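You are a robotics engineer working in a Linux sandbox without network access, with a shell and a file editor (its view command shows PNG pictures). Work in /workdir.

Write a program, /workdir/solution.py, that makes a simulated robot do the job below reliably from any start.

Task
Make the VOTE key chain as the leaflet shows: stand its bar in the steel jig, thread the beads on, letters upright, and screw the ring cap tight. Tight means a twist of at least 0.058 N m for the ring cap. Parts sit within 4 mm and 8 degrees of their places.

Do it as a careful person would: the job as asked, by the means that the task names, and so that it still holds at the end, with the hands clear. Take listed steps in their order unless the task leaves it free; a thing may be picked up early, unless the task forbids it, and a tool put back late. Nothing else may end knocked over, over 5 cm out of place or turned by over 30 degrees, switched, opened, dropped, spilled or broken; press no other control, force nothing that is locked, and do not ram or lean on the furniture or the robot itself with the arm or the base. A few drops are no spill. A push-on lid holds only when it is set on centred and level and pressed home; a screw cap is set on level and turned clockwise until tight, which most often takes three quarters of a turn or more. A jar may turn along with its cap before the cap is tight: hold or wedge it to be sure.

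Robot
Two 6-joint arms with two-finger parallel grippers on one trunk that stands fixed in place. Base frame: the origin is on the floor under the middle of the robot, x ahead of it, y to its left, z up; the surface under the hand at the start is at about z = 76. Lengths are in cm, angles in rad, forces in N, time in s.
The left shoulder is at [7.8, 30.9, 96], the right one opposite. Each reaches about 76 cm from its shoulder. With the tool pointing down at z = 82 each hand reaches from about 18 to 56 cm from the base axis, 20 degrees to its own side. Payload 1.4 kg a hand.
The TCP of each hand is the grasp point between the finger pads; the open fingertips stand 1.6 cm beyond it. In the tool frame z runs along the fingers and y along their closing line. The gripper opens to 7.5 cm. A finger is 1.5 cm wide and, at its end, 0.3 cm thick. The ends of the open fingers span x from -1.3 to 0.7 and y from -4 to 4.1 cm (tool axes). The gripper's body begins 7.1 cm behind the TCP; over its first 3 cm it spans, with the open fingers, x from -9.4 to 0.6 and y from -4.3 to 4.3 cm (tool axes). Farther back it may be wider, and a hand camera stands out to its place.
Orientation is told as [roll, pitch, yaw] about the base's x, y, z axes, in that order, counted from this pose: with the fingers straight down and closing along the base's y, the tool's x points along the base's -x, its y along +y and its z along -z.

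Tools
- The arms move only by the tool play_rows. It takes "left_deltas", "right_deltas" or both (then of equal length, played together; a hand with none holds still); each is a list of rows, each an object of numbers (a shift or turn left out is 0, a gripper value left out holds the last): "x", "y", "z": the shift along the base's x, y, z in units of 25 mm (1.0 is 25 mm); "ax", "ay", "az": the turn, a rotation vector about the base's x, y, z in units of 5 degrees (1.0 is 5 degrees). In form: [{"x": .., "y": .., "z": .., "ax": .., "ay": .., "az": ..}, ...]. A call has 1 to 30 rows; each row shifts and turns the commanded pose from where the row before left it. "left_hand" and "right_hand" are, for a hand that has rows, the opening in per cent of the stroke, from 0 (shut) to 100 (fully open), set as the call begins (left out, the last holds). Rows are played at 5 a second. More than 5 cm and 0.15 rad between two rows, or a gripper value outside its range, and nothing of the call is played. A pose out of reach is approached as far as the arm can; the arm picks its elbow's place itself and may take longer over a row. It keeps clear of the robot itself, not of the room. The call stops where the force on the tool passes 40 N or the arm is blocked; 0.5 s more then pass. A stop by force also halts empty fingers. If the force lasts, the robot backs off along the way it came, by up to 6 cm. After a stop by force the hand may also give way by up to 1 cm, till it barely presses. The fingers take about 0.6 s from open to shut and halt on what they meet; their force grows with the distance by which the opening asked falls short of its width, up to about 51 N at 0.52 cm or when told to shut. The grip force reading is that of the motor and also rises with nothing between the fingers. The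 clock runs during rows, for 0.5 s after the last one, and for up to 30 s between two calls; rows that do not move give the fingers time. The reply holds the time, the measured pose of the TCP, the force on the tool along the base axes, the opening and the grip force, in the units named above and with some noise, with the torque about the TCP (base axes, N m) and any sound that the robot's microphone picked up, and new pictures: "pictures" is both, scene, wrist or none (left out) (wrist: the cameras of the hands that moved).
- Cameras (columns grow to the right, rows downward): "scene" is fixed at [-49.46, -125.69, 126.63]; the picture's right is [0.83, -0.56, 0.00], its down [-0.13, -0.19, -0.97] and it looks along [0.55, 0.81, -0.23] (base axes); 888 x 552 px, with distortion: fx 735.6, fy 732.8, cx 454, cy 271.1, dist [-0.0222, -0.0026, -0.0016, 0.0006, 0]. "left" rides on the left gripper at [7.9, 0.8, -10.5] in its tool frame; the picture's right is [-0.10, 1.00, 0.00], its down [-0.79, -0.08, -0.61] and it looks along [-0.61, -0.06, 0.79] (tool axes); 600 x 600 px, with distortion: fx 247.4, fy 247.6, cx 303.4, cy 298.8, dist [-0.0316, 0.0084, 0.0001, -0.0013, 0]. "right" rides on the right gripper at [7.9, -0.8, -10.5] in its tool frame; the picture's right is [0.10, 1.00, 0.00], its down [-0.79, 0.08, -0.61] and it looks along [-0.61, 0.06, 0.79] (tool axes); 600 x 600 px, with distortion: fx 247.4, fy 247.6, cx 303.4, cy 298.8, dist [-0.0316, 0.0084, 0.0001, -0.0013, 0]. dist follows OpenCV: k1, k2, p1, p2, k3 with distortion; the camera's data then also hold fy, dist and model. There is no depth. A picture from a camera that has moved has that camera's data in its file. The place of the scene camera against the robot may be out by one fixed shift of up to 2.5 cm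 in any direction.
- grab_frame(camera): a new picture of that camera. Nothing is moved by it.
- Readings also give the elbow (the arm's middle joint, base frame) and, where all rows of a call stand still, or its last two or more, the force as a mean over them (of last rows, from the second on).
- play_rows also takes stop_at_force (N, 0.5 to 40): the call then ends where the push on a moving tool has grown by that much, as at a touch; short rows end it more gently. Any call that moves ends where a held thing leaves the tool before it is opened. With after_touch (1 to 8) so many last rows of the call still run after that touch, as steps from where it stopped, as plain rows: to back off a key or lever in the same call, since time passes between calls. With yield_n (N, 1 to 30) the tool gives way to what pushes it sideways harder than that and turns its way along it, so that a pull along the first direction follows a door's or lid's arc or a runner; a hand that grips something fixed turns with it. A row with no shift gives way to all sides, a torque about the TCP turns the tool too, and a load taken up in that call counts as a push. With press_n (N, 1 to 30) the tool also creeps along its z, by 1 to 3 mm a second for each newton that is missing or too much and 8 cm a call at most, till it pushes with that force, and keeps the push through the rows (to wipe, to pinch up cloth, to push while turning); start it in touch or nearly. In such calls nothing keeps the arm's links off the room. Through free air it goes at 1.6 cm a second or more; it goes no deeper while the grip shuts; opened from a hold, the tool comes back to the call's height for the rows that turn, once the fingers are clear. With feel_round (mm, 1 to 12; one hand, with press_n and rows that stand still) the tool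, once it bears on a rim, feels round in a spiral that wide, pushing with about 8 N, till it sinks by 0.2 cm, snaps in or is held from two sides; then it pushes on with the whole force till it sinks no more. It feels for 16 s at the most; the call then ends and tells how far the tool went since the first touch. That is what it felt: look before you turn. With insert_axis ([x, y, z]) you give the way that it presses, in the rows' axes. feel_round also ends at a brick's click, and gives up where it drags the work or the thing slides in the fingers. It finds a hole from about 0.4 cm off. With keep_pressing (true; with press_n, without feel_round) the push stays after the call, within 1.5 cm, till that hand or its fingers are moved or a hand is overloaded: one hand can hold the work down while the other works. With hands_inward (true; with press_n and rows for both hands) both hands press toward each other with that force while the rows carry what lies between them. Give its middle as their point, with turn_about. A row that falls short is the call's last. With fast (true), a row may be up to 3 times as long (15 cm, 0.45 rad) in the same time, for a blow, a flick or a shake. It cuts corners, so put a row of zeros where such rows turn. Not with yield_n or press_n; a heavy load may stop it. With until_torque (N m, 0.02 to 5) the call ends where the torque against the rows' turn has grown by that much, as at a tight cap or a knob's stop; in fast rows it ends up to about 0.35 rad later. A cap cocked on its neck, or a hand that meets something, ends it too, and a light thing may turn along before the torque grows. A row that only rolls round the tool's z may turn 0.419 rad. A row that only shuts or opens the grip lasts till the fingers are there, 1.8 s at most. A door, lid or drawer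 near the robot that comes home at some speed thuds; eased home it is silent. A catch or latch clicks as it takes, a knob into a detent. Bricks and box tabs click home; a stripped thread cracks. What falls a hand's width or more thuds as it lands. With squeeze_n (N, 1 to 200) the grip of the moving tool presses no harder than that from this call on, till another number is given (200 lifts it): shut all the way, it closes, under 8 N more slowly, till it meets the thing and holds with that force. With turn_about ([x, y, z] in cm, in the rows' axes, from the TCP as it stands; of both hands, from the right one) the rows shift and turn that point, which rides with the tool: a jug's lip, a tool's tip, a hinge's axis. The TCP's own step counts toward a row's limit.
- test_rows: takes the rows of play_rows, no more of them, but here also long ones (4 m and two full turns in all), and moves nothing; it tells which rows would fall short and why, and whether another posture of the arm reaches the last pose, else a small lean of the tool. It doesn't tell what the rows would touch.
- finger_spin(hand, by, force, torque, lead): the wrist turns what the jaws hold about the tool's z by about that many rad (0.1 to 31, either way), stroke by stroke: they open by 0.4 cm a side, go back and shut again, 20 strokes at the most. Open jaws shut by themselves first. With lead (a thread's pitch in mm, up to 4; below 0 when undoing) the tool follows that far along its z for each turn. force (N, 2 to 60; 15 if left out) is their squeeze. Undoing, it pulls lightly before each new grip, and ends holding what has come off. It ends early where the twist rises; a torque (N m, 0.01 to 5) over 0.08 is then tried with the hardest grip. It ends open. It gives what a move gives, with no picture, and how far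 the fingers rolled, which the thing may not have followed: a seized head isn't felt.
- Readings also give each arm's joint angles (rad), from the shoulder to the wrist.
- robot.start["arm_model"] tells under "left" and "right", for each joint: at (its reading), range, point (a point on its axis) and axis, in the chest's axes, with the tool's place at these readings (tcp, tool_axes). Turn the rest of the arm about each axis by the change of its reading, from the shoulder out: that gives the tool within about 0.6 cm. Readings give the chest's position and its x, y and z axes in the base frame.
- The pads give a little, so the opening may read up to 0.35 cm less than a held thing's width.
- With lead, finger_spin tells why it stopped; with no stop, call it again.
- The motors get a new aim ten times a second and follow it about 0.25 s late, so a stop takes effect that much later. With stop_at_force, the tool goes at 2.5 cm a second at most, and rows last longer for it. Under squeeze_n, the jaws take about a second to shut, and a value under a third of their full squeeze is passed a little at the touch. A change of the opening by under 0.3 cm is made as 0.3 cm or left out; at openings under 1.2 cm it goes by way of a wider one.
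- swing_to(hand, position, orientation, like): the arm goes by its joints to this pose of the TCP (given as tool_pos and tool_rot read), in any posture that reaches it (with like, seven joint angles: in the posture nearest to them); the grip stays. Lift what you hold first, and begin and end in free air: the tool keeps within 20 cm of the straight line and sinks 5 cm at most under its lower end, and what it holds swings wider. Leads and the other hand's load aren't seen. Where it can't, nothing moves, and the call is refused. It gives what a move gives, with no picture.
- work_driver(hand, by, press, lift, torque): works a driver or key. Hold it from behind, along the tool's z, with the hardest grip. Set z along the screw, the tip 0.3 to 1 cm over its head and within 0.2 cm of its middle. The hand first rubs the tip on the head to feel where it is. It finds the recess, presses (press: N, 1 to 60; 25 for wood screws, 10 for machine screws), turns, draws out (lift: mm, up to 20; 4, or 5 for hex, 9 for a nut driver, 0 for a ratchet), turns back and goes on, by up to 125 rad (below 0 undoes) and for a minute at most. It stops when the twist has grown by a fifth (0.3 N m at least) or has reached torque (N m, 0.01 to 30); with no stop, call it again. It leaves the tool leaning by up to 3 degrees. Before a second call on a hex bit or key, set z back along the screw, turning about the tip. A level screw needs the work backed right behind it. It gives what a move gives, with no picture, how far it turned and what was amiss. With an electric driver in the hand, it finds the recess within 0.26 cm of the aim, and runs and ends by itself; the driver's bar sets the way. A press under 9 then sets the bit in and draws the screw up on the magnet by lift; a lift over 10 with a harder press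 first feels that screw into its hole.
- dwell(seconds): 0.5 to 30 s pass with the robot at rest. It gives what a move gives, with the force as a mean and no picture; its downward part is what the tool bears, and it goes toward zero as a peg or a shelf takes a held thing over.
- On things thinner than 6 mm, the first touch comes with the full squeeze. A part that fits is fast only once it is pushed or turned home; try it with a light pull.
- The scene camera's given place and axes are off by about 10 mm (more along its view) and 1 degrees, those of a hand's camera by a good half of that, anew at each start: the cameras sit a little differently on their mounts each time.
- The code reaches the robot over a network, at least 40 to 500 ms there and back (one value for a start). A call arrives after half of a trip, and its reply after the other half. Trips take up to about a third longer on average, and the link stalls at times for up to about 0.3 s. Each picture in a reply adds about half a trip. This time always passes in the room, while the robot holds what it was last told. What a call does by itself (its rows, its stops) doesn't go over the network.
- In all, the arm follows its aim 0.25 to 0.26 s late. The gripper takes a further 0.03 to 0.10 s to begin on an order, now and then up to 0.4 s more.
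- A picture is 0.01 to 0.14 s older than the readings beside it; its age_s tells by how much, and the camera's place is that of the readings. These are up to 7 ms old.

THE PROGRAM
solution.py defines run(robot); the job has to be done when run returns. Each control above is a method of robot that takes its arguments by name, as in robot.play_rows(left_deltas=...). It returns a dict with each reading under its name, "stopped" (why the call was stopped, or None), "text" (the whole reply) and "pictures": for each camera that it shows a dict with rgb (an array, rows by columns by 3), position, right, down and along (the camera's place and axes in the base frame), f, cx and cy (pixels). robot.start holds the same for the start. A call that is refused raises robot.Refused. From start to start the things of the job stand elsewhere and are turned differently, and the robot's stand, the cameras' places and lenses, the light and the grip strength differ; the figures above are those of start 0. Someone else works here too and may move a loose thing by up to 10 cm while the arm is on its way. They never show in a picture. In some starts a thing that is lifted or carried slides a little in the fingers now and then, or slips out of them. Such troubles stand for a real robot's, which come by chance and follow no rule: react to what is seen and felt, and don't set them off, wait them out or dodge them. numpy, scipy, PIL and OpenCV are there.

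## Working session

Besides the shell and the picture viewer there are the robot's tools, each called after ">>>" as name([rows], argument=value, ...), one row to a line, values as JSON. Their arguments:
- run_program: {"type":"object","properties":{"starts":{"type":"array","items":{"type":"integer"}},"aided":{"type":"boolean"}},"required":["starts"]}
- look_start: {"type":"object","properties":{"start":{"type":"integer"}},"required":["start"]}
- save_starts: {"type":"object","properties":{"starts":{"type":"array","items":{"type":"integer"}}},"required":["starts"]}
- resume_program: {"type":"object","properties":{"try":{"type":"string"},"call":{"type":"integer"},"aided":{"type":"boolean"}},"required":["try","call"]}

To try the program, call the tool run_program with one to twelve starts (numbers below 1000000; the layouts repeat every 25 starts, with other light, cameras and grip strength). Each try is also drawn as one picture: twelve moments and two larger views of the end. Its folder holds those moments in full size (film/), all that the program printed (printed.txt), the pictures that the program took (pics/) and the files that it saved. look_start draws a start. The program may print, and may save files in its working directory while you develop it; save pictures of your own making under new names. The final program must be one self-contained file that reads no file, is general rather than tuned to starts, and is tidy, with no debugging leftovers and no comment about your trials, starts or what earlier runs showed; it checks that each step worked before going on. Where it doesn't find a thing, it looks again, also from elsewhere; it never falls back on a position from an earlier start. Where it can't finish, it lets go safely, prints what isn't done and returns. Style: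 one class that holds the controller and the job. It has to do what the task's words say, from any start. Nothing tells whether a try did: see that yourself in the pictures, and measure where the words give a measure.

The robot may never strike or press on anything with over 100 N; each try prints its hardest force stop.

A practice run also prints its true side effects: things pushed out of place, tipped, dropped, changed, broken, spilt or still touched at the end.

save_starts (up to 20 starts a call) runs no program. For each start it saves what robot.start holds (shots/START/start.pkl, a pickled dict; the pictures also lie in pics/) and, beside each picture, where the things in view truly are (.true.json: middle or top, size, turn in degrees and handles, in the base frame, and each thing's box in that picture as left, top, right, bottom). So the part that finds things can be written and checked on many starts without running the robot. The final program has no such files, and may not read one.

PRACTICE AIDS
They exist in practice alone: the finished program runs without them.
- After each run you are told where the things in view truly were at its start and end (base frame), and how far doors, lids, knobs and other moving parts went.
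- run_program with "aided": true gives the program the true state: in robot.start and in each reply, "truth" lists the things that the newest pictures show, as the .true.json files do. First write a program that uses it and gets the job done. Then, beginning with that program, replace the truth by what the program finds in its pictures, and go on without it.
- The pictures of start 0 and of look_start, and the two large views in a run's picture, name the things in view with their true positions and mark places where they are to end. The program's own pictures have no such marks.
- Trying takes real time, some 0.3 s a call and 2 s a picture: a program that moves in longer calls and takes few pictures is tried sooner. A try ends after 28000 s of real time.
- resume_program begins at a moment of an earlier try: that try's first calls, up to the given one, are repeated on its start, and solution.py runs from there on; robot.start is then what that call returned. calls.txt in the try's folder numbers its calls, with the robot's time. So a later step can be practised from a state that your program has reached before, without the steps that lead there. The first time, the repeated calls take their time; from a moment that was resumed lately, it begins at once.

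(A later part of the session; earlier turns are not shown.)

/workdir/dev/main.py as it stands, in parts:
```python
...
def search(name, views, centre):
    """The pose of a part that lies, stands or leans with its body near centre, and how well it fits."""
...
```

>>> run_program(starts=[153,171])

```text
start 153: the program ran to its end; ended at 1106 s after 586 calls; force stops 0; side effects: none; picture: runs/036_start153/film.png
truly, at the start (base frame, cm): beading jig middle [45.4, -5.5, 77.1], turned 37.0 degrees; key chain bar middle [48.6, 6.2, 83.2], turned -90.0 degrees; round bead middle [53.4, 21.2, 76.8], turned -164.0 degrees; gold e bead middle [39.6, 25.3, 76.8], turned -43.0 degrees; red t bead middle [43.4, 25.8, 77.6], turned -85.0 degrees; silver o bead middle [48.6, 25.8, 77.6], turned -76.0 degrees; blue v bead middle [43.5, 8.8, 77.6], turned 104.0 degrees; round bead middle [45.0, 20.1, 77.5], turned -60.0 degrees; ring cap middle [39.6, 15.5, 76.5], turned -173.0 degrees; bead board middle [46.0, 16.0, 77.0], turned -90.0 degrees; key chain leaflet middle [61.0, 5.0, 90.5], turned -90.0 degrees; kitchen scale tare button middle [65.9, 36.5, 77.9], slid to -0.0 (shut 0.0, open 0.2)
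truly, at the end (base frame, cm): beading jig middle [45.4, -5.5, 77.1], turned 37.0 degrees; key chain bar middle [45.4, -5.5, 83.2], turned -144.0 degrees; round bead middle [45.4, -5.5, 88.1], turned -115.0 degrees; gold e bead middle [45.4, -5.5, 81.4], turned -51.0 degrees; red t bead middle [45.4, -5.5, 83.1], turned -51.0 degrees; silver o bead middle [45.5, -5.5, 84.8], turned -52.0 degrees; blue v bead middle [45.5, -5.5, 86.5], turned 128.0 degrees; round bead middle [45.4, -5.5, 79.9], turned -48.0 degrees; ring cap middle [45.4, -5.5, 90.9], turned -12.0 degrees; silver key clip middle [45.5, -66.1, 76.2], turned -90.0 degrees; bead board middle [46.0, 16.0, 77.0], turned -90.0 degrees; brass key clip middle [44.5, -70.6, 76.2], turned -90.0 degrees; kitchen scale tare button middle [65.9, 36.5, 77.9], slid to -0.0 (shut 0.0, open 0.2); art brush middle [64.5, -54.0, 76.5], turned -88.0 degrees; key ring middle [41.4, -79.5, 76.6], turned 10.0 degrees; sanding block middle [60.0, -68.5, 77.5], turned 0.0 degrees
truly, parts that move: kitchen scale tare button slides from 0 (shut) to 2 (open) mm: -0 at the start, -0 to -0 on the way, -0 at the end; letter mould left edge turns from 0 (shut) to 80 (open) degrees: 0 at the start, 0 to 0 on the way, 0 at the end; charm mould right edge turns from 0 (shut) to 80 (open) degrees: -0 at the start, -0 to -0 on the way, -0 at the end; letter mould right edge turns from 0 (shut) to 80 (open) degrees: 0 at the start, 0 to 0 on the way, 0 at the end; charm mould left edge turns from 0 (shut) to 80 (open) degrees: 0 at the start, 0 to 0 on the way, 0 at the end
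The key chain is made and its cap is tight.

start 171: the program ran to its end; ended at 1477 s after 725 calls; force stops 0; side effects: none; picture: runs/036_start171/film.png
truly, at the start (base frame, cm): beading jig middle [52.5, -25.0, 77.1], turned -90.0 degrees; key chain bar middle [53.6, -13.8, 83.2], turned -90.0 degrees; round bead middle [54.5, -8.9, 77.5], turned 150.0 degrees; gold e bead middle [44.6, -5.2, 76.8], turned -69.0 degrees; red t bead middle [49.0, 9.2, 77.3], turned 128.0 degrees; silver o bead middle [55.7, 3.0, 77.6], turned -30.0 degrees; blue v bead middle [55.3, 10.8, 76.8], turned -108.0 degrees; round bead middle [50.4, -6.5, 77.5], turned 95.0 degrees; ring cap middle [51.5, 4.5, 77.3], turned -94.0 degrees; bead board middle [51.0, -4.0, 77.0], turned -90.0 degrees; stir stick middle [53.4, 48.2, 76.1], turned -94.0 degrees; key chain leaflet middle [65.3, -12.8, 90.5], turned -90.0 degrees; stir stick middle [56.6, 49.0, 76.1], turned -89.0 degrees; stir stick middle [59.8, 48.2, 76.1], turned -92.0 degrees; stir stick middle [63.0, 49.0, 76.1], turned -87.0 degrees
truly, at the end (base frame, cm): beading jig middle [52.5, -25.0, 77.1], turned -90.0 degrees; key chain bar middle [52.5, -25.0, 83.2], turned -91.0 degrees; round bead middle [52.4, -25.0, 88.1], turned -63.0 degrees; gold e bead middle [52.4, -25.0, 81.4], turned -90.0 degrees; red t bead middle [52.4, -25.0, 83.1], turned 88.0 degrees; silver o bead middle [52.5, -25.1, 84.8], turned -88.0 degrees; blue v bead middle [52.4, -25.1, 86.5], turned -180.0 degrees; round bead middle [52.5, -25.0, 79.9], turned 136.0 degrees; ring cap middle [52.5, -25.0, 90.9], turned 77.0 degrees; stir stick middle [53.4, 48.2, 76.1], turned -94.0 degrees; stir stick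 middle [56.6, 49.0, 76.1], turned -89.0 degrees; stir stick middle [59.8, 48.2, 76.1], turned -92.0 degrees; stir stick middle [63.0, 49.0, 76.1], turned -87.0 degrees; key chain leaflet middle [65.3, -12.8, 90.5], turned -90.0 degrees
truly, parts that move: kitchen scale tare button slides from 0 (shut) to 2 (open) mm: -0 at the start, -0 to -0 on the way, -0 at the end; charm mould right edge turns from 0 (shut) to 80 (open) degrees: -0 at the start, -0 to -0 on the way, -0 at the end; letter mould left edge turns from 0 (shut) to 80 (open) degrees: 0 at the start, 0 to 0 on the way, 0 at the end; charm mould left edge turns from 0 (shut) to 80 (open) degrees: 0 at the start, 0 to 0 on the way, 0 at the end; letter mould right edge turns from 0 (shut) to 80 (open) degrees: 0 at the start, 0 to 0 on the way, 0 at the end
Trouble: the last round could not be taken where it was.
Trouble: a move was cut short: stopped in row 25 (right hand): the held thing left the tool; the commanded pose is now the measured one.
The key chain is made and its cap is tight.
```

View /workdir/runs/036_start171/film.png

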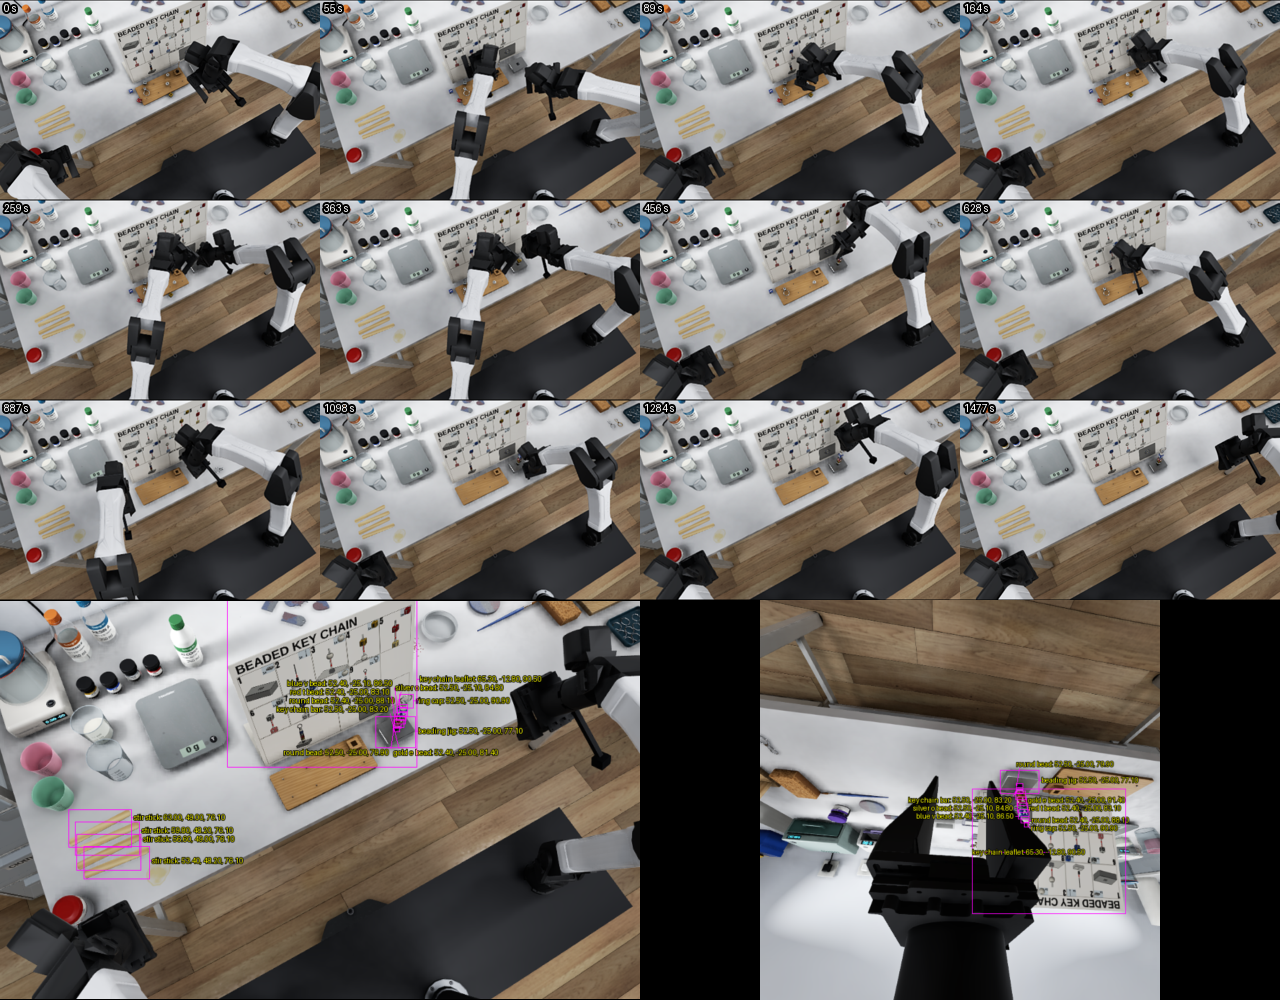

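```bash
cd /workdir; cp solution.py dev/old/fallback_036.py; ls runs/036_start171; cat runs/036_start171/printed.txt; grep -n -i 'left the' runs/036_start171/calls.txt | head; head -5 runs/036_start171/calls.txt
```

```text
calls.txt
film
film.png
pics
printed.txt
solution.py
Trouble: the last round could not be taken where it was.
Trouble: a move was cut short: stopped in row 25 (right hand): the held thing left the tool; the commanded pose is now the measured one.
The key chain is made and its cap is tight.
1 2.0 s play_rows
2 2.2 s grab_frame
3 2.5 s grab_frame
4 5.3 s play_rows
5 5.5 s grab_frame
```

```bash
cd /workdir; for r in 28 37; do echo == $r; grep -a '!!' runs/035_start$r/log.txt | cut -c1-220; done; cat dev/seg.sh; bash dev/seg.sh 035_start28 60 330 170 | grep -av '>play\|>snap' | head -120
```

```text
== 28
  74  165.6 c 67.1        !! DROP bar [48.39, 6.25, 84.72]
  75  169.6 c 67.1    !! RuntimeError('a move was cut short: the held thing left the tool') @ stand_bar>fetch>pick>slide>move
 208  406.8 c119.1    !! RuntimeError('the bar is not to be seen in its place') @ stand_bar>leave
 298  615.6 c180.3    !! ValueError('attempt to get argmin of an empty sequence') @ stand_bar>fetch>plan>spots>argmin>_wrapfunc
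 381  793.1 c239.6    !! ValueError('attempt to get argmin of an empty sequence') @ stand_bar>fetch>plan>spots>argmin>_wrapfunc
 520 1080.2 c316.1    !! ValueError('attempt to get argmin of an empty sequence') @ stand_bar>fetch>plan>spots>argmin>_wrapfunc
 672 1400.6 c408.1    !! ValueError('attempt to get argmin of an empty sequence') @ stand_bar>fetch>plan>spots>argmin>_wrapfunc
== 37
  73  187.1 c 82.6        !! DROP bar [48.71, -14.02, 84.44]
  74  191.6 c 82.6    !! RuntimeError('a move was cut short: the held thing left the tool') @ stand_bar>fetch>pick>slide>move
 195  444.9 c130.8    !! RuntimeError("the bar won't go into place") @ stand_bar>feed
 266  585.9 c176.3    !! ValueError('attempt to get argmin of an empty sequence') @ set_aside>spots>argmin>_wrapfunc
 266  585.9 c177.3    !! ValueError('attempt to get argmin of an empty sequence') @ stand_bar>fetch>plan>spots>argmin>_wrapfunc
 338  759.9 c223.9    !! ValueError('attempt to get argmin of an empty sequence') @ stand_bar>fetch>plan>spots>argmin>_wrapfunc
 410  931.9 c263.8    !! ValueError('attempt to get argmin of an empty sequence') @ set_aside>spots>argmin>_wrapfunc
 410  931.9 c264.6    !! ValueError('attempt to get argmin of an empty sequence') @ stand_bar>fetch>plan>spots>argmin>_wrapfunc
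 481 1095.2 c308.4    !! ValueError('attempt to get argmin of an empty sequence') @ stand_bar>fetch>plan>spots>argmin>_wrapfunc
 481 1095.2 c308.5    !! ValueError('attempt to get argmin of an empty sequence') @ stand_clear>set_aside>spots>argmin>_wrapfunc
# seg.sh RUN a b [width]: the log between two calls, shortened
awk -v a=$2 -v b=$3 '$1>=a && $1<=b' /workdir/runs/$1/log.txt | grep -v '>snap\|CHECKP' | sed 's/ *[0-9.]* c *[0-9.]*  */ /; s/| bar\[.*//; s/opening=//; s/  */ /g; s/ M \[[^]]*\]//; s/ turn 0.0 shift \[[^]]*\]//; s/> play //' | cut -c1-${4:-170}
 64 = close_views list21
 64 take_in list21 list9
 64 BOARD s=0.31 [ 0.05 -0.15 0.01 0.02 -0.02 -0.01] [0.12 0.09 0.14 0.26 0.31 0.1 0.28 0.18 0.47 0.47 0.3 0.27 0.49 0.49 0.46 0.42]
 64 map_bench
 64 identify list35 ([47.84 6.3 78.3 ]) 0.30 (bar)
 64 recognise (bar) list6 [47.84 6.3 78.3 ]
 64 = recognise {kind=bar place=[47.84 6.3 78.3 ] score=0.52}
 64 = identify ()
 64 look_for () (list14,list35)
 64 identify list35 () 0.42
 64 = identify ()
 64 identify list35 list21 0.42
 64 recognise (round,O,cap,E) list6 [44.25 20.29 77.6 ]
 64 = recognise {kind=round place=[44.25 20.29 77.6 ] score=0.55}
 64 recognise (round,O,cap,E) list6 [52.65 21.29 76.8 ]
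 64 = recognise {kind=round place=[52.65 21.29 76.8 ] score=0.51}
 64 recognise (E) list6 [38.65 25.29 76.8 ]
 64 = recognise {kind=E place=[38.65 25.29 76.8 ] score=0.52}
 64 recognise (O,cap) list6 [38.65 16.29 76.8 ]
 64 = recognise {kind=cap place=[38.65 16.29 76.8 ] score=0.46}
 64 recognise (V) list6 [42.65 8.69 77.6 ]
 64 = recognise {kind=V place=[42.65 8.69 77.6 ] score=0.58}
 64 recognise (T) list6 [42.85 26.09 76.8 ]
 64 = recognise {kind=T place=[42.85 26.09 76.8 ] score=0.58}
 64 recognise (O) list6 [48.25 26.09 77.6 ]
 64 = recognise {kind=O place=[48.25 26.09 77.6 ] score=0.53}
 64 = identify ()
 64 = look_for ()
 64 ERR mm jig [0 0 0] bar [0 0 0] first round [0 0 1] last round [0 0 0] E [0 1 1] cap [-1 1 0] V [0 0 1] T [0 0 1] O [0 0 1]
 64 stand_bar
 64 fetch bar list4 80.20
 64 plan bar list4 80.20 set
 64 = plan {key=(right,(shaft,29,3)) grasp={key=(shaft,29,3) 2.00 cost=0.00} to=[[44.78 -5.4 76.8 ] z[-0. -0. 1.]] final=True}
 64 pick bar right {key=(shaft,29,3) 2.00 cost=0.00}
 64 take_hold bar right {key=(shaft,29,3) 2.00 cost=0.00} 8.00 35.00
 65 r 9 {'right_hand': 26.67} p [48.05 6.17 92.32] tr [2 0 3] F [-3.5 -2.5 0.4] w 1.98 0.2 
 65 close_in bar right [[47.62 6.1 84.18] z[ 0.43 0.43 -0.79]]
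 65 confirm bar right 0.70
 66 fit ov1 bar_model(1.2,) r s=0.47 rda [-0.59 -0.29 -0.06]
 66 truth bar[48.6 6.2 83.2] y-90.0 t0 err[-0.4 -0.2 -0.2] dyaw-0 tilt0 | 
 67 r 9 p [48.13 6.53 86.68] tr [ 2 -3 -1] F [-0.3 -0.3 1.7] w 1.98 0.1 
 67 confirm bar right
 68 fit ov2 bar_model(1.2,) r s=0.53 rda [ 1.66 -0.1 -0.09]
 68 truth bar[48.6 6.2 83.2] y-90.0 t0 err[-0.4 -0.2 -0.2] dyaw-0 tilt0 | 
 69 r 6 p [48.12 6.17 84.38] tr [1 0 1] F [1. 2.3 0.9] w 1.98 0.1 
 69 confirm bar right 0.25
 70 fit ov3 bar_model(1.2,) r s=0.63 rda [-1.92 0.19 0.14]
 70 truth bar[48.6 6.2 83.2] y-90.0 t0 err[-0.4 -0.2 -0.2] dyaw-0 tilt0 | 
 71 r 4 p [48.34 6.27 84.5 ] tr [ 1 -1 0] F [0.4 0.5 1.1] w 1.98 0.0 
 71 confirm bar right 0.25
 72 fit ov4 bar_model(1.2,) r s=0.63 rda [ 0.42 -0.09 -0.05]
 72 truth bar[48.6 6.2 83.2] y-90.0 t0 err[-0.4 -0.2 -0.2] dyaw-0 tilt0 | 
 72 = close_in True
 73 r 1 {'squeeze_n': 5.0, 'right_hand': 0.0} p [48.4 6.21 84.42] tr [0 0 1] F [-4.7 -2.1 0.2] w 0.35 7.9 
 74 r 1 {'squeeze_n': 35.0, 'right_hand': 0.0} p [48.38 6.23 84.42] tr [1 0 1] F [-0.3 0.5 0.6] w 0.29 28.0 
 74 !! DROP bar [48.39, 6.25, 84.72]
 75 r 6 p [48.39 6.25 84.72] tr [ 1 -1 26] F [-0.9 -0.3 0.4] w 0.29 31.1 the held thing left the tool 
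 75 !! RuntimeError('a move was cut short: the held thing left the tool') @ stand_bar>fetch>pick>slide>move
 75 recover
 75 withdraw right
 76 r 8 p [48.36 6.14 88.67] tr [0 0 0] F [-0.2 1.2 -2.8] w 0.29 30.7 
 76 survey
 76 scan
 104 = scan list14
 104 take_in list14 list12
 104 BOARD s=0.44 [-0. -0.01 -0. 0. 0. -0.01] [0.45 0.26 0.41 0.5 0.48 0.48 0.49 0.44 0.47 0.45 0.37]
 104 map_bench
 104 identify list14 ([47.85 6.05 78.3 ]) 0.30 (bar)
 104 = identify ()
 104 close_views
 124 park left
 147 = close_views list21
 147 take_in list21 list9
 147 BOARD s=0.34 [ 0. 0.06 -0.04 0. 0.01 0.01] [0.14 0.32 0.29 0.31 0.13 0.28 0.28 0.5 0.21 0.48 0.49 0.32 0.44 0.47 0.26 0.49]
 147 map_bench
 147 identify list35 ([47.84 6.14 78.3 ]) 0.30 (bar)
 147 = identify ()
 147 look_for list7 (list14,list35)
 147 identify list35 list7 0.42
 147 recognise (round,O,cap,E) list6 [44.17 20.23 77.56]
 147 = recognise {kind=round place=[44.17 20.23 77.56] score=0.59}
 147 recognise (round,O,cap,E) list6 [52.58 21.39 76.84]
 147 = recognise {kind=round place=[52.58 21.39 76.84] score=0.52}
 147 recognise (E) list6 [38.76 25.42 76.91]
 147 = recognise {kind=E place=[38.76 25.42 76.91] score=0.54}
 147 recognise (O,cap) list6 [38.95 14.23 76.79]
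 147 = recognise {kind=cap place=[38.95 14.23 76.79] score=0.46}
 147 recognise (V) list6 [42.7 8.91 77.73]
 147 = recognise {kind=V place=[42.7 8.91 77.73] score=0.63}
 147 recognise (T) list6 [42.51 25.89 77.7 ]
 147 = recognise {kind=T place=[42.51 25.89 77.7 ] score=0.57}
 147 recognise (O) list6 [47.71 25.89 77.68]
 147 = recognise {kind=O place=[47.71 25.89 77.68] score=0.51}
 147 = identify ()
 147 = look_for ()
 147 ERR mm bar [ 0 -3 -79] jig [0 0 0] first round [0 0 0] last round [0 0 1] E [0 0 1] cap [0 0 0] V [0 0 1] T [0 0 1] O [0 0 1]
 147 stand_bar
 147 fetch bar list4 80.20
 147 plan bar list4 80.20 set
 147 = plan {key=(right,(shaft,29,3)) grasp={key=(shaft,29,3) 2.00 cost=0.00} to=[[44.61 -5.45 76.8 ] z[-0. -0. 1.]] final=True}
 147 = fetch (right,[[44.61 -5.45 76.8 ] z[-0. -0. 1.]])
 147 feed right [[44.61 -5.45 78.2 ] z[-0. -0. 1.]] [[44.61 -5.45 76.8 ] z[-0. -0. 1.]] {} 1.40 0.90 0.07
 148 r 23 p [44.92 -5.15 87.67] tr [2 0 0] F [ 0.9 -1.3 1.2] w 0.29 31.1 
 148 post_observer right [44.61 -5.45 79.2 ] ([[44.35 -5.42 85.43] z[ 0.6 -0.08 -0.79]],[[44.35 -5.42 87.43] z[ 0.6 -0.08 -0.79]],[[44.35 -5.42 84.03] z[ 0.6 -0.08 -0.79]
 149 l 16 p [46.4 3.84 87.76] tr [ 0 -2 4] F [-3.9 0.8 1.1] w 7.49 0.0 
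 150 r 5 p [44.99 -5.15 86.33] tr [1 0 1] F [-0.5 -0.5 1.1] w 0.29 30.7 
 150 sight_load right {} True
 150 see_load right
 151 fit ov5 bar_model(0.0,) r s=0.38 rda [ 0.1 -0.32 0.01]
 151 = see_load {hand=right}
 151 truth bar[45.3 -5.6 85.2] y-143.0 t0 err[-0.3 0.3 0.1] dyaw1 tilt0 | 
 152 fit ov6 jig_model l s=0.49 rda [ 1.11 0.5 -0. ]
 152 fit ov7 jig_model r s=0.61 rda [ 0.38 -0.38 0. ]
 152 fit ov8 past_finger(functools. l s=0.42 rda [-0.96 -0.65 0.16]
 152 truth bar[45.3 -5.6 85.2] y-143.0 t0 err[-1. 0. 0.6] dyaw1 tilt0 | 
 153 r 6 p [45.15 -5.19 86.43] tr [1 1 0] F [-2.6 -1.6 0.4] w 0.29 31.2 
 153 sight_load right {} True
 153 see_load right
 154 fit ov9 bar_model(0.0,) r s=0.35 rda [-0.1 0.96 -0.04]
 154 = see_load {hand=right}
```

```bash
cd /workdir; grep -n '' runs/036_start171/calls.txt | awk '{print $2,$3,$4}' | awk 'NR>1{d=$1-p; if(d>15) print NR,$0,d} {p=$1}' | head -30; ls runs/036_start171/pics | tail -5
```

```text
22 41.7 s play_rows 20
67 155.2 s play_rows 33.5
97 216.5 s play_rows 23.9
341 690.1 s play_rows 21.2
384 794.5 s play_rows 28.7
451 925.7 s play_rows 20.9
494 1035.6 s play_rows 33.6
769_right.png
771_right.json
771_right.png
773_right.json
773_right.png
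```

```bash
cd /workdir; bash dev/seg.sh 035_start28 154 232 190 | grep -av 'recognise\|see_load\|identify' | head -120
```

```text
 154 fit ov9 bar_model(0.0,) r s=0.35 rda [-0.1 0.96 -0.04]
 154 truth bar[45.4 -5.5 85.3] y-143.0 t0 err[-0.2 -1.4 1.6] dyaw1 tilt0 | 
 155 fit ov10 jig_model l s=0.52 rda [ 0.57 0.69 -0. ]
 155 fit ov11 jig_model r s=0.58 rda [-1.24 0.12 -0. ]
 155 fit ov12 past_finger(functools. l s=0.42 rda [-1.36 -1.35 0.25]
 155 truth bar[45.4 -5.5 85.3] y-143.0 t0 err[-0.5 -0.1 1.5] dyaw1 tilt0 | 
 156 r 13 p [46.45 -5.06 85.46] tr [-12 0 -13] F [-4.1 -1.1 13.6] w 0.29 31.2 
 157 r 13 p [45.34 -5.22 86.34] tr [ 0 1 -1] F [-0.2 -0.3 2. ] w 0.29 31.2 
 157 sight_load right {} True
 158 fit ov13 bar_model(0.0,) r s=0.33 rda [ 0.42 -0.99 0.04]
 158 truth bar[45.5 -5.7 85.3] y-145.0 t12 err[ 0.2 1.9 -0.4] dyaw3 tilt1 | 
 159 fit ov14 jig_model l s=0.51 rda [ 0.57 0.75 -0. ]
 159 fit ov15 jig_model r s=0.56 rda [ 0.76 -0.62 0. ]
 159 fit ov16 past_finger(functools. l s=0.13 rda [-1.49 0.1 0.19]
 159 truth bar[45.5 -5.7 85.3] y-145.0 t12 err[0.6 1.1 0.1] dyaw3 tilt1 | 
 160 r 6 p [45.16 -5.3 86.3 ] tr [0 3 0] F [ 1.3 0. -0.3] w 0.29 30.5 
 160 sight_load right {} True
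 161 fit ov17 bar_model(0.0,) r s=0.30 rda [-0.05 -0. -0. ]
 161 truth bar[45.3 -5.7 85.2] y-145.0 t12 err[0.8 0.2 0.8] dyaw3 tilt0 | 
 162 fit ov18 jig_model l s=0.53 rda [ 1.11 0.57 -0. ]
 162 fit ov19 jig_model r s=0.48 rda [-0.5 0.5 -0. ]
 162 fit ov20 past_finger(functools. l s=0.11 rda [-1.33 0.15 0.19]
 162 truth bar[45.3 -5.7 85.2] y-145.0 t12 err[0.5 0.7 0.3] dyaw3 tilt0 | 
 163 r 6 p [45.17 -5.27 86.38] tr [0 3 0] F [0.4 0.8 1.9] w 0.29 30.1 
 163 sight_load right {} True
 164 fit ov21 bar_model(0.0,) r s=0.30 rda [ 0.05 -0.8 0.03]
 164 truth bar[45.3 -5.7 85.3] y-145.0 t12 err[ 0.4 1.1 -0.6] dyaw3 tilt1 | 
 165 fit ov22 jig_model l s=0.53 rda [ 0.75 0.75 -0. ]
 165 fit ov23 jig_model r s=0.53 rda [ 0. -0.38 0. ]
 165 fit ov24 past_finger(functools. l s=0.13 rda [-1.33 0.63 0.18]
 165 truth bar[45.3 -5.7 85.3] y-145.0 t12 err[ 0.7 1.1 -0.4] dyaw3 tilt1 | 
 166 r 6 p [45.31 -5.29 86.45] tr [-1 3 -1] F [0. 0. 1.9] w 0.29 30.4 
 166 sight_load right {} True
 167 fit ov25 bar_model(0.0,) r s=0.31 rda [-0.36 0.32 -0.01]
 167 truth bar[45.4 -5.6 85.4] y-145.0 t12 err[ 1.1 -0.4 -0.3] dyaw2 tilt0 | 
 168 fit ov26 jig_model l s=0.53 rda [ 0.39 0.99 -0. ]
 168 fit ov27 jig_model r s=0.53 rda [-1.12 0.62 -0. ]
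 168 fit ov28 past_finger(functools. l s=0.13 rda [-1.88 0.65 0.26]
 168 truth bar[45.4 -5.6 85.4] y-145.0 t12 err[ 0.7 0.7 -0.9] dyaw2 tilt0 | 
 169 r 5 p [45.09 -5.31 86.48] tr [ 1 3 -1] F [ 1.3 -0.1 0.3] w 0.29 30.9 
 170 r 12 p [46.14 -5.11 85.24] tr [ -8 2 -10] F [-1.9 -2.6 8.8] w 0.29 31.3 
 171 r 13 p [45.08 -5.3 86.49] tr [ 1 4 -1] F [0.6 1. 1. ] w 0.29 30.8 
 171 sight_load right {} True
 172 fit ov29 bar_model(0.0,) r s=0.26 rda [0.21 0. 0. ]
 172 truth bar[45.1 -5.8 85.5] y-144.0 t22 err[ 1.4 2.8 -1.5] dyaw2 tilt0 | 
 173 fit ov30 jig_model l s=0.56 rda [ 0.57 0.69 -0. ]
 173 fit ov31 jig_model r s=0.47 rda [ 1.62 -0.74 0. ]
 173 fit ov32 past_finger(functools. l s=0.01 rda [ 0.39 -0.23 -0.05]
 173 truth bar[45.1 -5.8 85.5] y-144.0 t22 err[ 1.9 1.2 -0.8] dyaw2 tilt0 | 
 174 r 5 p [45.03 -5.2 86.43] tr [ 1 4 -2] F [-0.3 -0.4 1.4] w 0.29 31.3 
 174 sight_load right {} True
 175 fit ov33 bar_model(0.0,) r s=0.26 rda [ 0.26 -0.96 0.04]
 175 truth bar[45. -5.7 85.5] y-144.0 t22 err[ 2.1 1.4 -2.4] dyaw2 tilt0 | 
 176 fit ov34 jig_model l s=0.56 rda [ 0.75 0.75 -0. ]
 176 fit ov35 jig_model r s=0.48 rda [-0.12 0.12 -0. ]
 176 fit ov36 past_finger(functools. l s=0.09 rda [-2.02 -0.18 0.32]
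 176 truth bar[45. -5.7 85.4] y-144.0 t22 err[ 2.1 1.5 -1.5] dyaw2 tilt0 | 
 177 r 6 p [45.14 -5.12 86.36] tr [ 0 4 -1] F [-0.2 0.1 1.3] w 0.29 31.1 
 177 sight_load right {} True
 178 fit ov37 bar_model(0.0,) r s=0.26 rda [-0.05 -0.64 0.03]
 178 truth bar[45.1 -5.5 85.4] y-144.0 t22 err[ 2. 0.2 -2.8] dyaw2 tilt0 | 
 179 fit ov38 jig_model l s=0.52 rda [ 0.75 0.69 -0. ]
 179 fit ov39 jig_model r s=0.49 rda [-0.5 -0. -0. ]
 179 fit ov40 past_finger(functools. l s=0.07 rda [-1.89 0.85 0.27]
 179 truth bar[45.1 -5.5 85.4] y-144.0 t22 err[ 2. 0.7 -2.8] dyaw2 tilt0 | 
 180 r 6 p [45.04 -5.15 86.55] tr [ 1 3 -1] F [2. 1.4 0.3] w 0.29 30.9 
 180 sight_load right {} True
 181 fit ov41 bar_model(0.0,) r s=0.25 rda [0.26 0. 0. ]
 181 truth bar[45.1 -5.6 85.5] y-144.0 t22 err[ 1. 1.7 -1.9] dyaw2 tilt0 | 
 182 fit ov42 jig_model l s=0.56 rda [ 0.75 0.75 -0. ]
 182 fit ov43 jig_model r s=0.46 rda [0.5 0. 0. ]
 182 fit ov44 past_finger(functools. l s=0.02 rda [-0.78 -0.19 0.12]
 182 truth bar[45.1 -5.6 85.5] y-144.0 t22 err[ 1. 1.2 -1.9] dyaw2 tilt0 | 
 183 r 12 p [45.54 -5.19 85.1 ] tr [-4 4 -8] F [-0.9 -0.4 6.9] w 0.29 31.1 
 184 r 13 p [45.41 -5.4 86.59] tr [ 0 5 -2] F [-4.8 -2.3 1.1] w 0.29 31.2 
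 184 sight_load right {} True
 185 fit ov45 bar_model(0.0,) r s=0.26 rda [-0.16 -0.96 0.04]
 185 truth bar[45.2 -5.7 85.6] y-142.0 t28 err[ 3.4 -0.5 -3.4] dyaw-1 tilt0 | 
 186 fit ov46 jig_model l s=0.57 rda [ 0.57 0.75 -0. ]
 186 fit ov47 jig_model r s=0.45 rda [-0. 1.12 -0. ]
 186 fit ov48 past_finger(functools. l s=0.02 rda [ 0.54 -0.11 -0.07]
 186 truth bar[45.2 -5.7 85.6] y-142.0 t28 err[ 2.6 -0.5 -4.2] dyaw-1 tilt0 | 
 187 r 6 p [45.5 -5.22 86.74] tr [ 0 5 -2] F [-1.4 -1. 0.1] w 0.29 31.3 
 187 sight_load right {} True
 188 fit ov49 bar_model(0.0,) r s=0.28 rda [-0.11 -0.83 0.03]
 188 truth bar[45.4 -5.6 85.8] y-142.0 t28 err[ 1.3 0.2 -5.5] dyaw-1 tilt0 | 
 189 fit ov50 jig_model l s=0.55 rda [ 0.57 0.75 -0. ]
 189 fit ov51 jig_model r s=0.47 rda [-1. -0.76 0. ]
 189 fit ov52 past_finger(functools. l s=0.03 rda [ 1.74 -0.65 -0.23]
 189 truth bar[45.4 -5.6 85.8] y-142.0 t28 err[ 1.9 1.2 -5. ] dyaw-1 tilt0 | 
 190 r 6 p [45.59 -5.32 86.82] tr [-1 5 -2] F [0. 0. 2.1] w 0.29 31.3 
 190 sight_load right {} True
 191 fit ov53 bar_model(0.0,) r s=0.26 rda [0.31 0. 0. ]
 191 truth bar[45.4 -5.6 85.9] y-142.0 t28 err[ 2.8 0.5 -5.2] dyaw-1 tilt0 | 
 192 fit ov54 jig_model l s=0.56 rda [ 0.57 0.81 -0. ]
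 192 fit ov55 jig_model r s=0.44 rda [-0.5 0.12 -0. ]
 192 fit ov56 past_finger(functools. l s=0.02 rda [ 1.32 -0.99 -0.15]
 192 truth bar[45.4 -5.6 85.9] y-142.0 t28 err[ 2.7 1. -5.4] dyaw-1 tilt0 | 
 193 r 5 p [45.48 -5.32 86.73] tr [-1 4 -2] F [-0.2 -0.4 1.1] w 0.29 30.9 
 193 sight_load right {} True
 194 fit ov57 bar_model(0.0,) r s=0.27 rda [0. 0. 0.]
 194 truth bar[45.4 -5.7 85.8] y-142.0 t28 err[ 1.6 2. -5.3] dyaw-1 tilt0 | 
 195 fit ov58 jig_model l s=0.54 rda [ 0.75 0.69 -0. ]
 195 fit ov59 jig_model r s=0.45 rda [0.62 0. 0. ]
 195 fit ov60 past_finger(functools. l s=0.01 rda [ 1.32 -0.42 -0.16]
 195 truth bar[45.4 -5.7 85.8] y-142.0 t28 err[ 1.6 1.4 -5.2] dyaw-1 tilt0 | 
 196 r 6 p [45.47 -5.24 86.87] tr [-1 4 -3] F [-0.8 0.6 1.1] w 0.29 31.6 
 197 r 12 p [45.68 -5.34 84.93] tr [-3 5 -6] F [-0.5 -0.8 6. ] w 0.29 31.7 
 197 leave right True
 197 let_go right [[44.61 -5.45 76.8 ] z[0. 0. 1.]]
 198 r 1 {'right_hand': 17.33} p [45.6 -5.31 84.71] tr [-2 4 -3] F [-0.9 -0.6 1.2] w 1.31 0.1 
 198 withdraw right
 199 r 8 p [41.45 -4.83 84.37] tr [1 5 1] F [ 2.3 2. -0.7] w 1.31 0.1 
 201 check_seated bar ({hand=right},{hand=left})
 201 park right
 202 r 19 p [ 31.09 -42.37 97.08] tr [-3 0 -2] F [ 2.9 -1.1 1.2] w 1.31 0.1 
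 203 l 5 p [43.23 -6.96 87.99] tr [ 4 1 -1] F [ 1. -0.2 -0.6] w 7.49 0.1 
 205 l 14 p [45.54 -7.72 88.09] tr [-1 -1 2] F [ 2.3 -2. -1.5] w 7.49 0.1 
 207 l 8 p [46.65 -7.16 88.24] tr [-1 0 -2] F [-0.4 1.8 0.8] w 7.49 0.1 
 208 = check_seated False
```

```bash
cd /workdir; cat dev/feeds.py; ls -d runs/03[0-5]* runs/029* | wc -l
```

```text
# feeds.py RUN..: errors (mm, against the bar; across/along the own ray/up) at each sighting of each feed
from replay import *
import re
def errs(line):
    return [np.array(list(map(float,m.split()))) for m in re.findall(r'err\[([^\]]*)\]',line)]
for run in sys.argv[1:]:
    L=open('/workdir/runs/%s/log.txt'%run).read().split('\n'); out=None
    for i,l in enumerate(L):
        if re.search(r'  feed ',l): out=[]; first=True; sc=[]; info=''
        elif out is not None:
            if 'fit ov' in l: sc.append(re.search(r' ([rl]) s=(\S+)',l).group(2)[1:])
            if '   truth' in l and errs(l):
                e=errs(l); e=e[0]-(e[1] if len(e)>1 and 'truth bar' not in l else 0); c=int(l.split()[0])
                if first:
                    d=pickle.load(open('/workdir/runs/%s/v%04d.pkl'%(run,c),'rb')); h=d['view']['hand']; ld=d['load'][h]; p=(d['tools'][h]@ld.T)[:3,3]
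                    s=p-d['view']['T'][:3,3]; a=unit(s*[1,1,0]); A=np.array([np.cross(a,UP),a,UP]); info='%s %s dip%.0f elbow%.1f'%(ld.name,h[0],np.degrees(dip(s)),d['view']['q'][2])
                    try:
                        o=pickle.load(open('/workdir/runs/%s/v%04d.pkl'%(run,c+1),'rb')); so=p-o['view']['T'][:3,3]; info+=' obs%.0f/%.0f/%.0f'%(abs(np.degrees(M.wrap(heading(so)-heading(s)))),np.degrees(dip(so)),norm(so))
                    except FileNotFoundError: pass
                    out.append('first(%.0f,%.0f,%.0f)'%tuple(A@e)); first=False
                elif 'see_load' not in L[i-3]+L[i-4] or len(sc)>=2: out.append('%s(%.0f,%.0f,%.0f)'%(''.join([sc[0],'/',sc[-1]]),*(A@e))); sc=[]
            if re.search(r'  leave |!!|stop_at_force',l):
                print(run[:3]+run[9:],info,' '.join(out),'FAIL' if '!!' in l else ''); out=None
35
```

```bash
cd /workdir; cat > dev/pushes.py <<'E'
# pushes.py RUN..: how many pushes each feed took, and the sideways trail / force at each push
import re,sys,collections
tot=collections.defaultdict(list)
for run in sys.argv[1:]:
    try: L=open('/workdir/runs/%s/log.txt'%run,errors='ignore').read().split('\n')
    except FileNotFoundError: continue
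    out=None; name=None; res=[]
    for i,l in enumerate(L):
        m=re.search(r'  fetch (.*?) list',l)
        if m: name=m.group(1)
        if re.search(r'  feed ',l): out=[]; lastsight=False; sights=0
        elif out is not None:
            if 'sight_load' in l and '=' not in l: sights+=1
            m=re.search(r'> play [rl] (\d+) .*tr \[([^\]]*)\] F \[([^\]]*)\]',l)
            if m and sights and int(m.group(1))>=9 and 'stop_at' not in l and (not out or out[-1][1]!=sights):
                out.append((m.group(2).split(),sights,m.group(3).split()[-1]))
            if re.search(r'  leave |!!|stop_at_force',l):
                fail='!!' in l
                tot[name].append(len(out)+10*fail)
                if len(out)!=1 or fail or name=='bar': res.append('%s:%s%s'%(name,['%s F%s'%(','.join(o[0]),o[2]) for o in out],' FAIL'*fail))
                out=None
    print(run,' '.join(res))
for k,v in tot.items(): print(k,collections.Counter(v))
E
python3 dev/pushes.py $(cd runs; ls -d 029* 03[0-5]*)
```

```text
029_start21 bar:['1,1,-4 F1.3'] first round:['-10,0,-14 F7.3', '-11,-1,-14 F7.2', '-13,-2,-16 F7.8', '0,0,-3 F1.3'] V:['-4,1,-11 F2.7', '-4,0,-11 F4.6', '-4,1,-11 F4.9', '1,2,-1 F2.5'] cap:[] FAIL
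029_start3 bar:['1,-1,-4 F2.3'] T:['-7,-3,-15 F5.5', '-1,0,-5 F2.7'] cap:[]
029_start6 bar:['1,0,-3 F6.1'] E:['-1,-7,-10 F8.1', '0,-1,-4 F1.1'] last round:['-5,-5,-9 F15.5', '-1,-1,-5 F0.6']
029_start8 bar:['-1,2,-3 F2.2'] O:['-1,-3,-8 F4.', '0,-6,-13 F6.8', '1,1,-1 F0.9']
030_start0 bar:['0,0,-2 F5.'] cap:[] FAIL
030_start10 bar:['-1,0,-4 F1.6'] cap:[]
030_start12 bar:['2,1,-3 F8.3'] cap:[]
030_start13 bar:['0,2,-3 F-0.4'] cap:[]
030_start16 bar:['0,1,-3 F1.4'] first round:['-10,-2,-13 F6.7', '-11,-2,-13 F7.7', '1,0,-1 F0.6'] cap:[]
030_start18 bar:['0,0,-4 F2.9']
032_start11 bar:['0,0,-3 F0.9']
032_start14 bar:['1,0,-3 F7.4'] cap:[]
032_start4 bar:['1,1,-2 F1.4']
032_start5 bar:['0,1,-3 F1.']
032_start7 bar:['0,1,-4 F1.6']
032_start9 bar:['-1,0,-3 F6.9'] cap:[]
033_start13 bar:['0,1,-3 F1.'] O:['-4,-3,-11 F4.6', '0,1,-1 F2.1'] cap:[]
033_start15 bar:['0,1,-2 F1.1'] E:['-8,0,-10 F5.8', '1,1,-3 F2.2'] E:['-5,-2,-11 F4.2', '0,0,0 F1.3'] cap:['-3,0,-9 F4.3', '-1,0,-2 F1.5', '0,0,-1 F2.1']
033_start17 bar:['1,2,-3 F0.8'] cap:[]
033_start22 bar:['1,-1,-2 F3.'] cap:[]
033_start23 bar:['1,1,-2 F2.1'] cap:[]
033_start24 bar:['0,1,-3 F0.9'] cap:[]
034_start25 bar:['0,1,-3 F3.9'] cap:[]
034_start26 bar:['-1,0,-4 F1.9']
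034_start27 bar:['1,1,-4 F1.3'] cap:[]
034_start33 bar:['0,1,-3 F1.1'] cap:[]
034_start44 bar:['1,3,-4 F9.8'] cap:[]
034_start45 bar:['1,0,-1 F1.9'] cap:[]
035_start28 bar:['-12,0,-13 F13.6', '-8,2,-10 F8.8', '-4,4,-8 F6.9', '-3,5,-6 F6.']
035_start31 bar:['1,1,-3 F3.2'] first round:[] FAIL
035_start35 bar:['0,-1,-4 F5.1'] E:[] FAIL
035_start37 bar:['-1,3,-9 F16.9', '-7,15,-14 F17.6', '-6,13,-13 F14.2', '-3,8,-10 F7.4'] FAIL
035_start41 bar:['0,2,-3 F2.5'] T:['-9,-2,-13 F7.', '-10,-3,-13 F6.7', '-10,-3,-13 F6.7', '-10,-3,-14 F7.5'] FAIL cap:[]
035_start46 bar:['1,0,-2 F4.6'] T:['-9,-1,-16 F6.7', '-8,-1,-15 F6.1', '-7,-1,-13 F5.2', '-8,0,-15 F5.6'] FAIL T:['-12,-1,-19 F8.', '-13,-1,-19 F7.9', '-16,-2,-21 F8.8', '-12,-1,-13 F9.8'] FAIL cap:[] cap:[]
bar Counter({1: 32, 4: 1, 14: 1})
first round Counter({1: 30, 4: 1, 3: 1, 10: 1})
E Counter({1: 29, 2: 3, 10: 1})
T Counter({1: 29, 14: 3, 2: 1})
O Counter({1: 28, 3: 1, 2: 1})
V Counter({1: 29, 4: 1})
last round Counter({1: 29, 2: 1})
cap Counter({0: 20, 1: 7, 10: 2, 3: 1})
```

```bash
cd /workdir; bash dev/seg.sh 035_start37 140 200 170 | grep -av 'recognise\|see_load\|identify\|sight_load' | head -60
```

```text
 147 = close_views list21
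 147 take_in list21 list9
 147 BOARD s=0.34 [ 0.12 -0.06 0.09 -0. -0.04 0.03] [0.12 0.29 0.33 0.37 0.14 0.12 0.21 0.18 0.34 0.53 0.49 0.45 0.33 0.53 0.49 0.35]
 147 map_bench
 147 look_for list7 (list14,list35)
 147 = look_for ()
 147 ERR mm bar [ 1 1 -39] jig [ 0 -1 0] first round [0 0 0] last round [0 0 0] cap [0 0 1] E [0 0 1] T [0 1 0] V [0 0 1] O [0 0 0]
 147 stand_bar
 147 fetch bar list4 80.20
 147 plan bar list4 80.20 set
 147 = plan {key=(right,(shaft,28,1)) grasp={key=(shaft,28,1) 2.00 cost=0.00} to=[[ 46.36 -28.3 76.8 ] z[0. 0. 1.]] final=True}
 147 = fetch (right,[[ 46.36 -28.3 76.8 ] z[0. 0. 1.]])
 147 feed right [[ 46.36 -28.3 78.2 ] z[0. 0. 1.]] [[ 46.36 -28.3 76.8 ] z[0. 0. 1.]] {} 1.40 0.90 0.07
 148 r 20 p [ 45.81 -28.93 87.34] tr [-1 1 -1] F [ 1.7 0.4 -0.6] w 0.3 31.1 
 148 post_observer right [ 46.36 -28.3 79.2 ] ([[ 46.3 -28.17 85.7 ] z[ 0.21 -0.45 -0.87]],[[ 46.3 -28.17 87.7 ] z[ 0.21 -0.45 -0.87]],[[ 46.3 -28.17 84.3 ] z[ 0.21 -0.45
 149 l 26 p [ 48.41 -11.05 89.82] tr [ 0 -2 1] F [-5.2 2.9 0. ] w 7.51 0.1 
 150 r 5 p [ 45.65 -28.88 86.17] tr [ 0 0 -3] F [-1.8 -0.6 1.8] w 0.3 31.3 
 151 fit ov4 bar_model(0.0,) r s=0.38 rda [ 1.61 -1.63 0.07]
 151 truth bar[ 45.3 -28.8 84.5] y-170.0 t0 err[-0. 1.5 9.2] dyaw-0 tilt0 | 
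 152 fit ov5 jig_model l s=0.47 rda [-2.61 0.94 -0. ]
 152 fit ov6 jig_model r s=0.54 rda [ 0. -1.12 0. ]
 152 fit ov7 past_finger(functools. l s=0.34 rda [0.92 0.31 1.13]
 152 truth bar[ 45.3 -28.8 84.5] y-170.0 t0 err[0.8 0.2 9.6] dyaw-0 tilt0 | 
 153 r 5 p [ 45.55 -28.81 86.13] tr [ 0 0 -3] F [0.3 0.3 1.2] w 0.3 31.3 
 154 fit ov8 bar_model(0.0,) r s=0.38 rda [ 0.21 -0.8 0.03]
 154 truth bar[ 45.2 -28.7 84.4] y-170.0 t0 err[0.8 0.2 9.5] dyaw-0 tilt0 | 
 155 fit ov9 jig_model l s=0.47 rda [-2.43 1.07 -0. ]
 155 fit ov10 jig_model r s=0.54 rda [ 0.38 -0.12 0. ]
 155 fit ov11 past_finger(functools. l s=0.33 rda [ 1.43 -0.86 1.78]
 155 truth bar[ 45.2 -28.7 84.4] y-170.0 t0 err[ 0.9 -0.6 9.4] dyaw-0 tilt0 | 
 156 r 6 p [ 45.45 -28.77 86.01] tr [ 0 0 -2] F [ 1.7 -0.3 0.5] w 0.3 31.4 
 157 fit ov12 bar_model(0.0,) r s=0.38 rda [ 0.41 0.32 -0.01]
 157 truth bar[ 45.1 -28.7 84.3] y-170.0 t0 err[ 1.3 -0. 9.4] dyaw-0 tilt0 | 
 158 fit ov13 jig_model l s=0.44 rda [-2.25 1.25 -0. ]
 158 fit ov14 jig_model r s=0.54 rda [ 0.12 0.12 -0. ]
 158 fit ov15 past_finger(functools. l s=0.31 rda [ 1.51 -0.64 1.85]
 158 truth bar[ 45.1 -28.7 84.3] y-170.0 t0 err[ 1.2 -0.1 9.3] dyaw-0 tilt0 | 
 159 r 12 p [ 45.57 -29.17 84.71] tr [-1 3 -9] F [-1.4 1.6 16.9] w 0.3 31.8 
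 160 r 13 p [ 45.42 -28.98 86.28] tr [ 0 1 -4] F [-1. -0.2 3.9] w 0.3 31.5 
 161 fit ov16 bar_model(0.0,) r s=0.41 rda [-0.05 -1.47 0.06]
 161 truth bar[ 45. -28.7 84.6] y-170.0 t2 err[ 1.5 -1.9 7.6] dyaw-0 tilt1 | 
 162 fit ov17 jig_model l s=0.42 rda [-2.43 1.13 -0. ]
 162 fit ov18 jig_model r s=0.49 rda [-0.5 0.62 -0. ]
 162 fit ov19 past_finger(functools. l s=0.38 rda [ 0.42 -0.28 0.52]
 162 truth bar[ 45. -28.7 84.6] y-170.0 t2 err[ 1.1 -0.3 7.7] dyaw-0 tilt1 | 
 163 r 6 p [ 45.66 -29.06 86.23] tr [-1 1 -4] F [-1.6 0.1 2.6] w 0.3 31.4 
 164 fit ov20 bar_model(0.0,) r s=0.41 rda [-0.06 -0.96 0.04]
 164 truth bar[ 45.2 -28.7 84.6] y-171.0 t2 err[ 1.3 -0.9 6.3] dyaw0 tilt1 | 
 165 fit ov21 jig_model l s=0.44 rda [-0.93 0.69 -0. ]
 165 fit ov22 jig_model r s=0.54 rda [ 0.74 0.38 -0. ]
 165 fit ov23 past_finger(functools. l s=0.39 rda [-0.57 0.87 -0.74]
 165 truth bar[ 45.2 -28.7 84.6] y-171.0 t2 err[-0.1 -0. 6.6] dyaw0 tilt1 | 
 166 r 12 p [ 46.33 -30.48 85.26] tr [ -7 15 -14] F [ 1.3 -1.1 17.6] w 0.3 31.7 
 167 r 13 p [ 45.57 -29.11 86.39] tr [ 0 3 -5] F [0.3 0.3 1.7] w 0.3 31.3 
 168 fit ov24 bar_model(0.0,) r s=0.33 rda [ 0.68 -0.96 0.04]
 168 truth bar[ 45.1 -28.7 84.9] y-170.0 t11 err[0.3 0.1 4.2] dyaw-0 tilt1 | 
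 169 fit ov25 jig_model l s=0.45 rda [-1.11 0.56 -0. ]
 169 fit ov26 jig_model r s=0.49 rda [ 0.74 -0.88 0. ]
 169 fit ov27 past_finger(functools. l s=0.16 rda [0.16 0.54 0.19]
 169 truth bar[ 45. -28.7 84.9] y-170.0 t11 err[ 1.1 -0.8 4.9] dyaw-0 tilt1 | 
```

```bash
cd /workdir; bash dev/seg.sh 035_start41 0 2000 170 | grep -an 'feed\|!!\|fetch [A-Za-z]' | cut -c1-150 | head -50
```

```text
63: 64 fetch bar list4 80.20
90: 74 feed right [[ 44.82 -18.23 78.2 ] z[0. 0. 1.]] [[ 44.82 -18.23 76.8 ] z[0. 0. 1.]] {} 1.40 0.90 0.07
144: 94 fetch first round list144 92.30
173: 105 feed right [[ 44.82 -18.23 90.3 ] z[-0. 0. 1.]] [[ 44.82 -18.23 80.15] z[-0. 0. 1.]] {} 1.10 0.60 0.14
231: 127 fetch E list12 92.45
264: 140 feed right [[ 44.82 -18.23 90.45] z[ 0. -0. 1.]] [[ 44.82 -18.23 81.7 ] z[ 0. -0. 1.]] {} 1.10 0.60 0.14
320: 165 fetch T list12 92.45
347: 175 feed right [[ 44.82 -18.23 90.45] z[-0. -0. 1.]] [[ 44.82 -18.23 83.4 ] z[-0. -0. 1.]] {} 1.10 0.60 0.14
416: 200 !! RuntimeError("the T won't go into place") @ thread>feed
449: 271 fetch T list12 92.45
453: 271 feed right [[ 44.82 -18.25 90.45] z[0. 0. 1.]] [[ 44.82 -18.25 83.4 ] z[0. 0. 1.]] {} 1.10 0.60 0.14
488: 290 fetch O list8 92.45
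509: 298 !! DROP O [44.22, 8.16, 80.28]
511: 299 !! RuntimeError('a move was cut short: the held thing left the tool') @ thread>fetch>pick>slide>move
544: 371 fetch O list8 92.45
548: 371 feed right [[ 44.73 -18.27 90.45] z[0. 0. 1.]] [[ 44.73 -18.27 85.1 ] z[0. 0. 1.]] {} 1.10 0.60 0.14
603: 396 fetch V list4 92.45
630: 406 feed right [[ 44.73 -18.27 90.45] z[0. 0. 1.]] [[ 44.73 -18.27 86.8 ] z[0. 0. 1.]] {} 1.10 0.60 0.14
674: 427 fetch last round list48 92.30
701: 437 feed right [[ 44.73 -18.27 90.3 ] z[ 0. -0. 1.]] [[ 44.73 -18.27 88.35] z[ 0. -0. 1.]] {} 1.10 0.60 0.14
739: 453 fetch cap list24 91.60 (right,left)
820: 489 feed left [[ 44.73 -18.27 89.6 ] z[-0. 0. 1.]] [[ 44.73 -18.27 89.25] z[-0. 0. 1.]] {} 0.67 0.25 0.09
```

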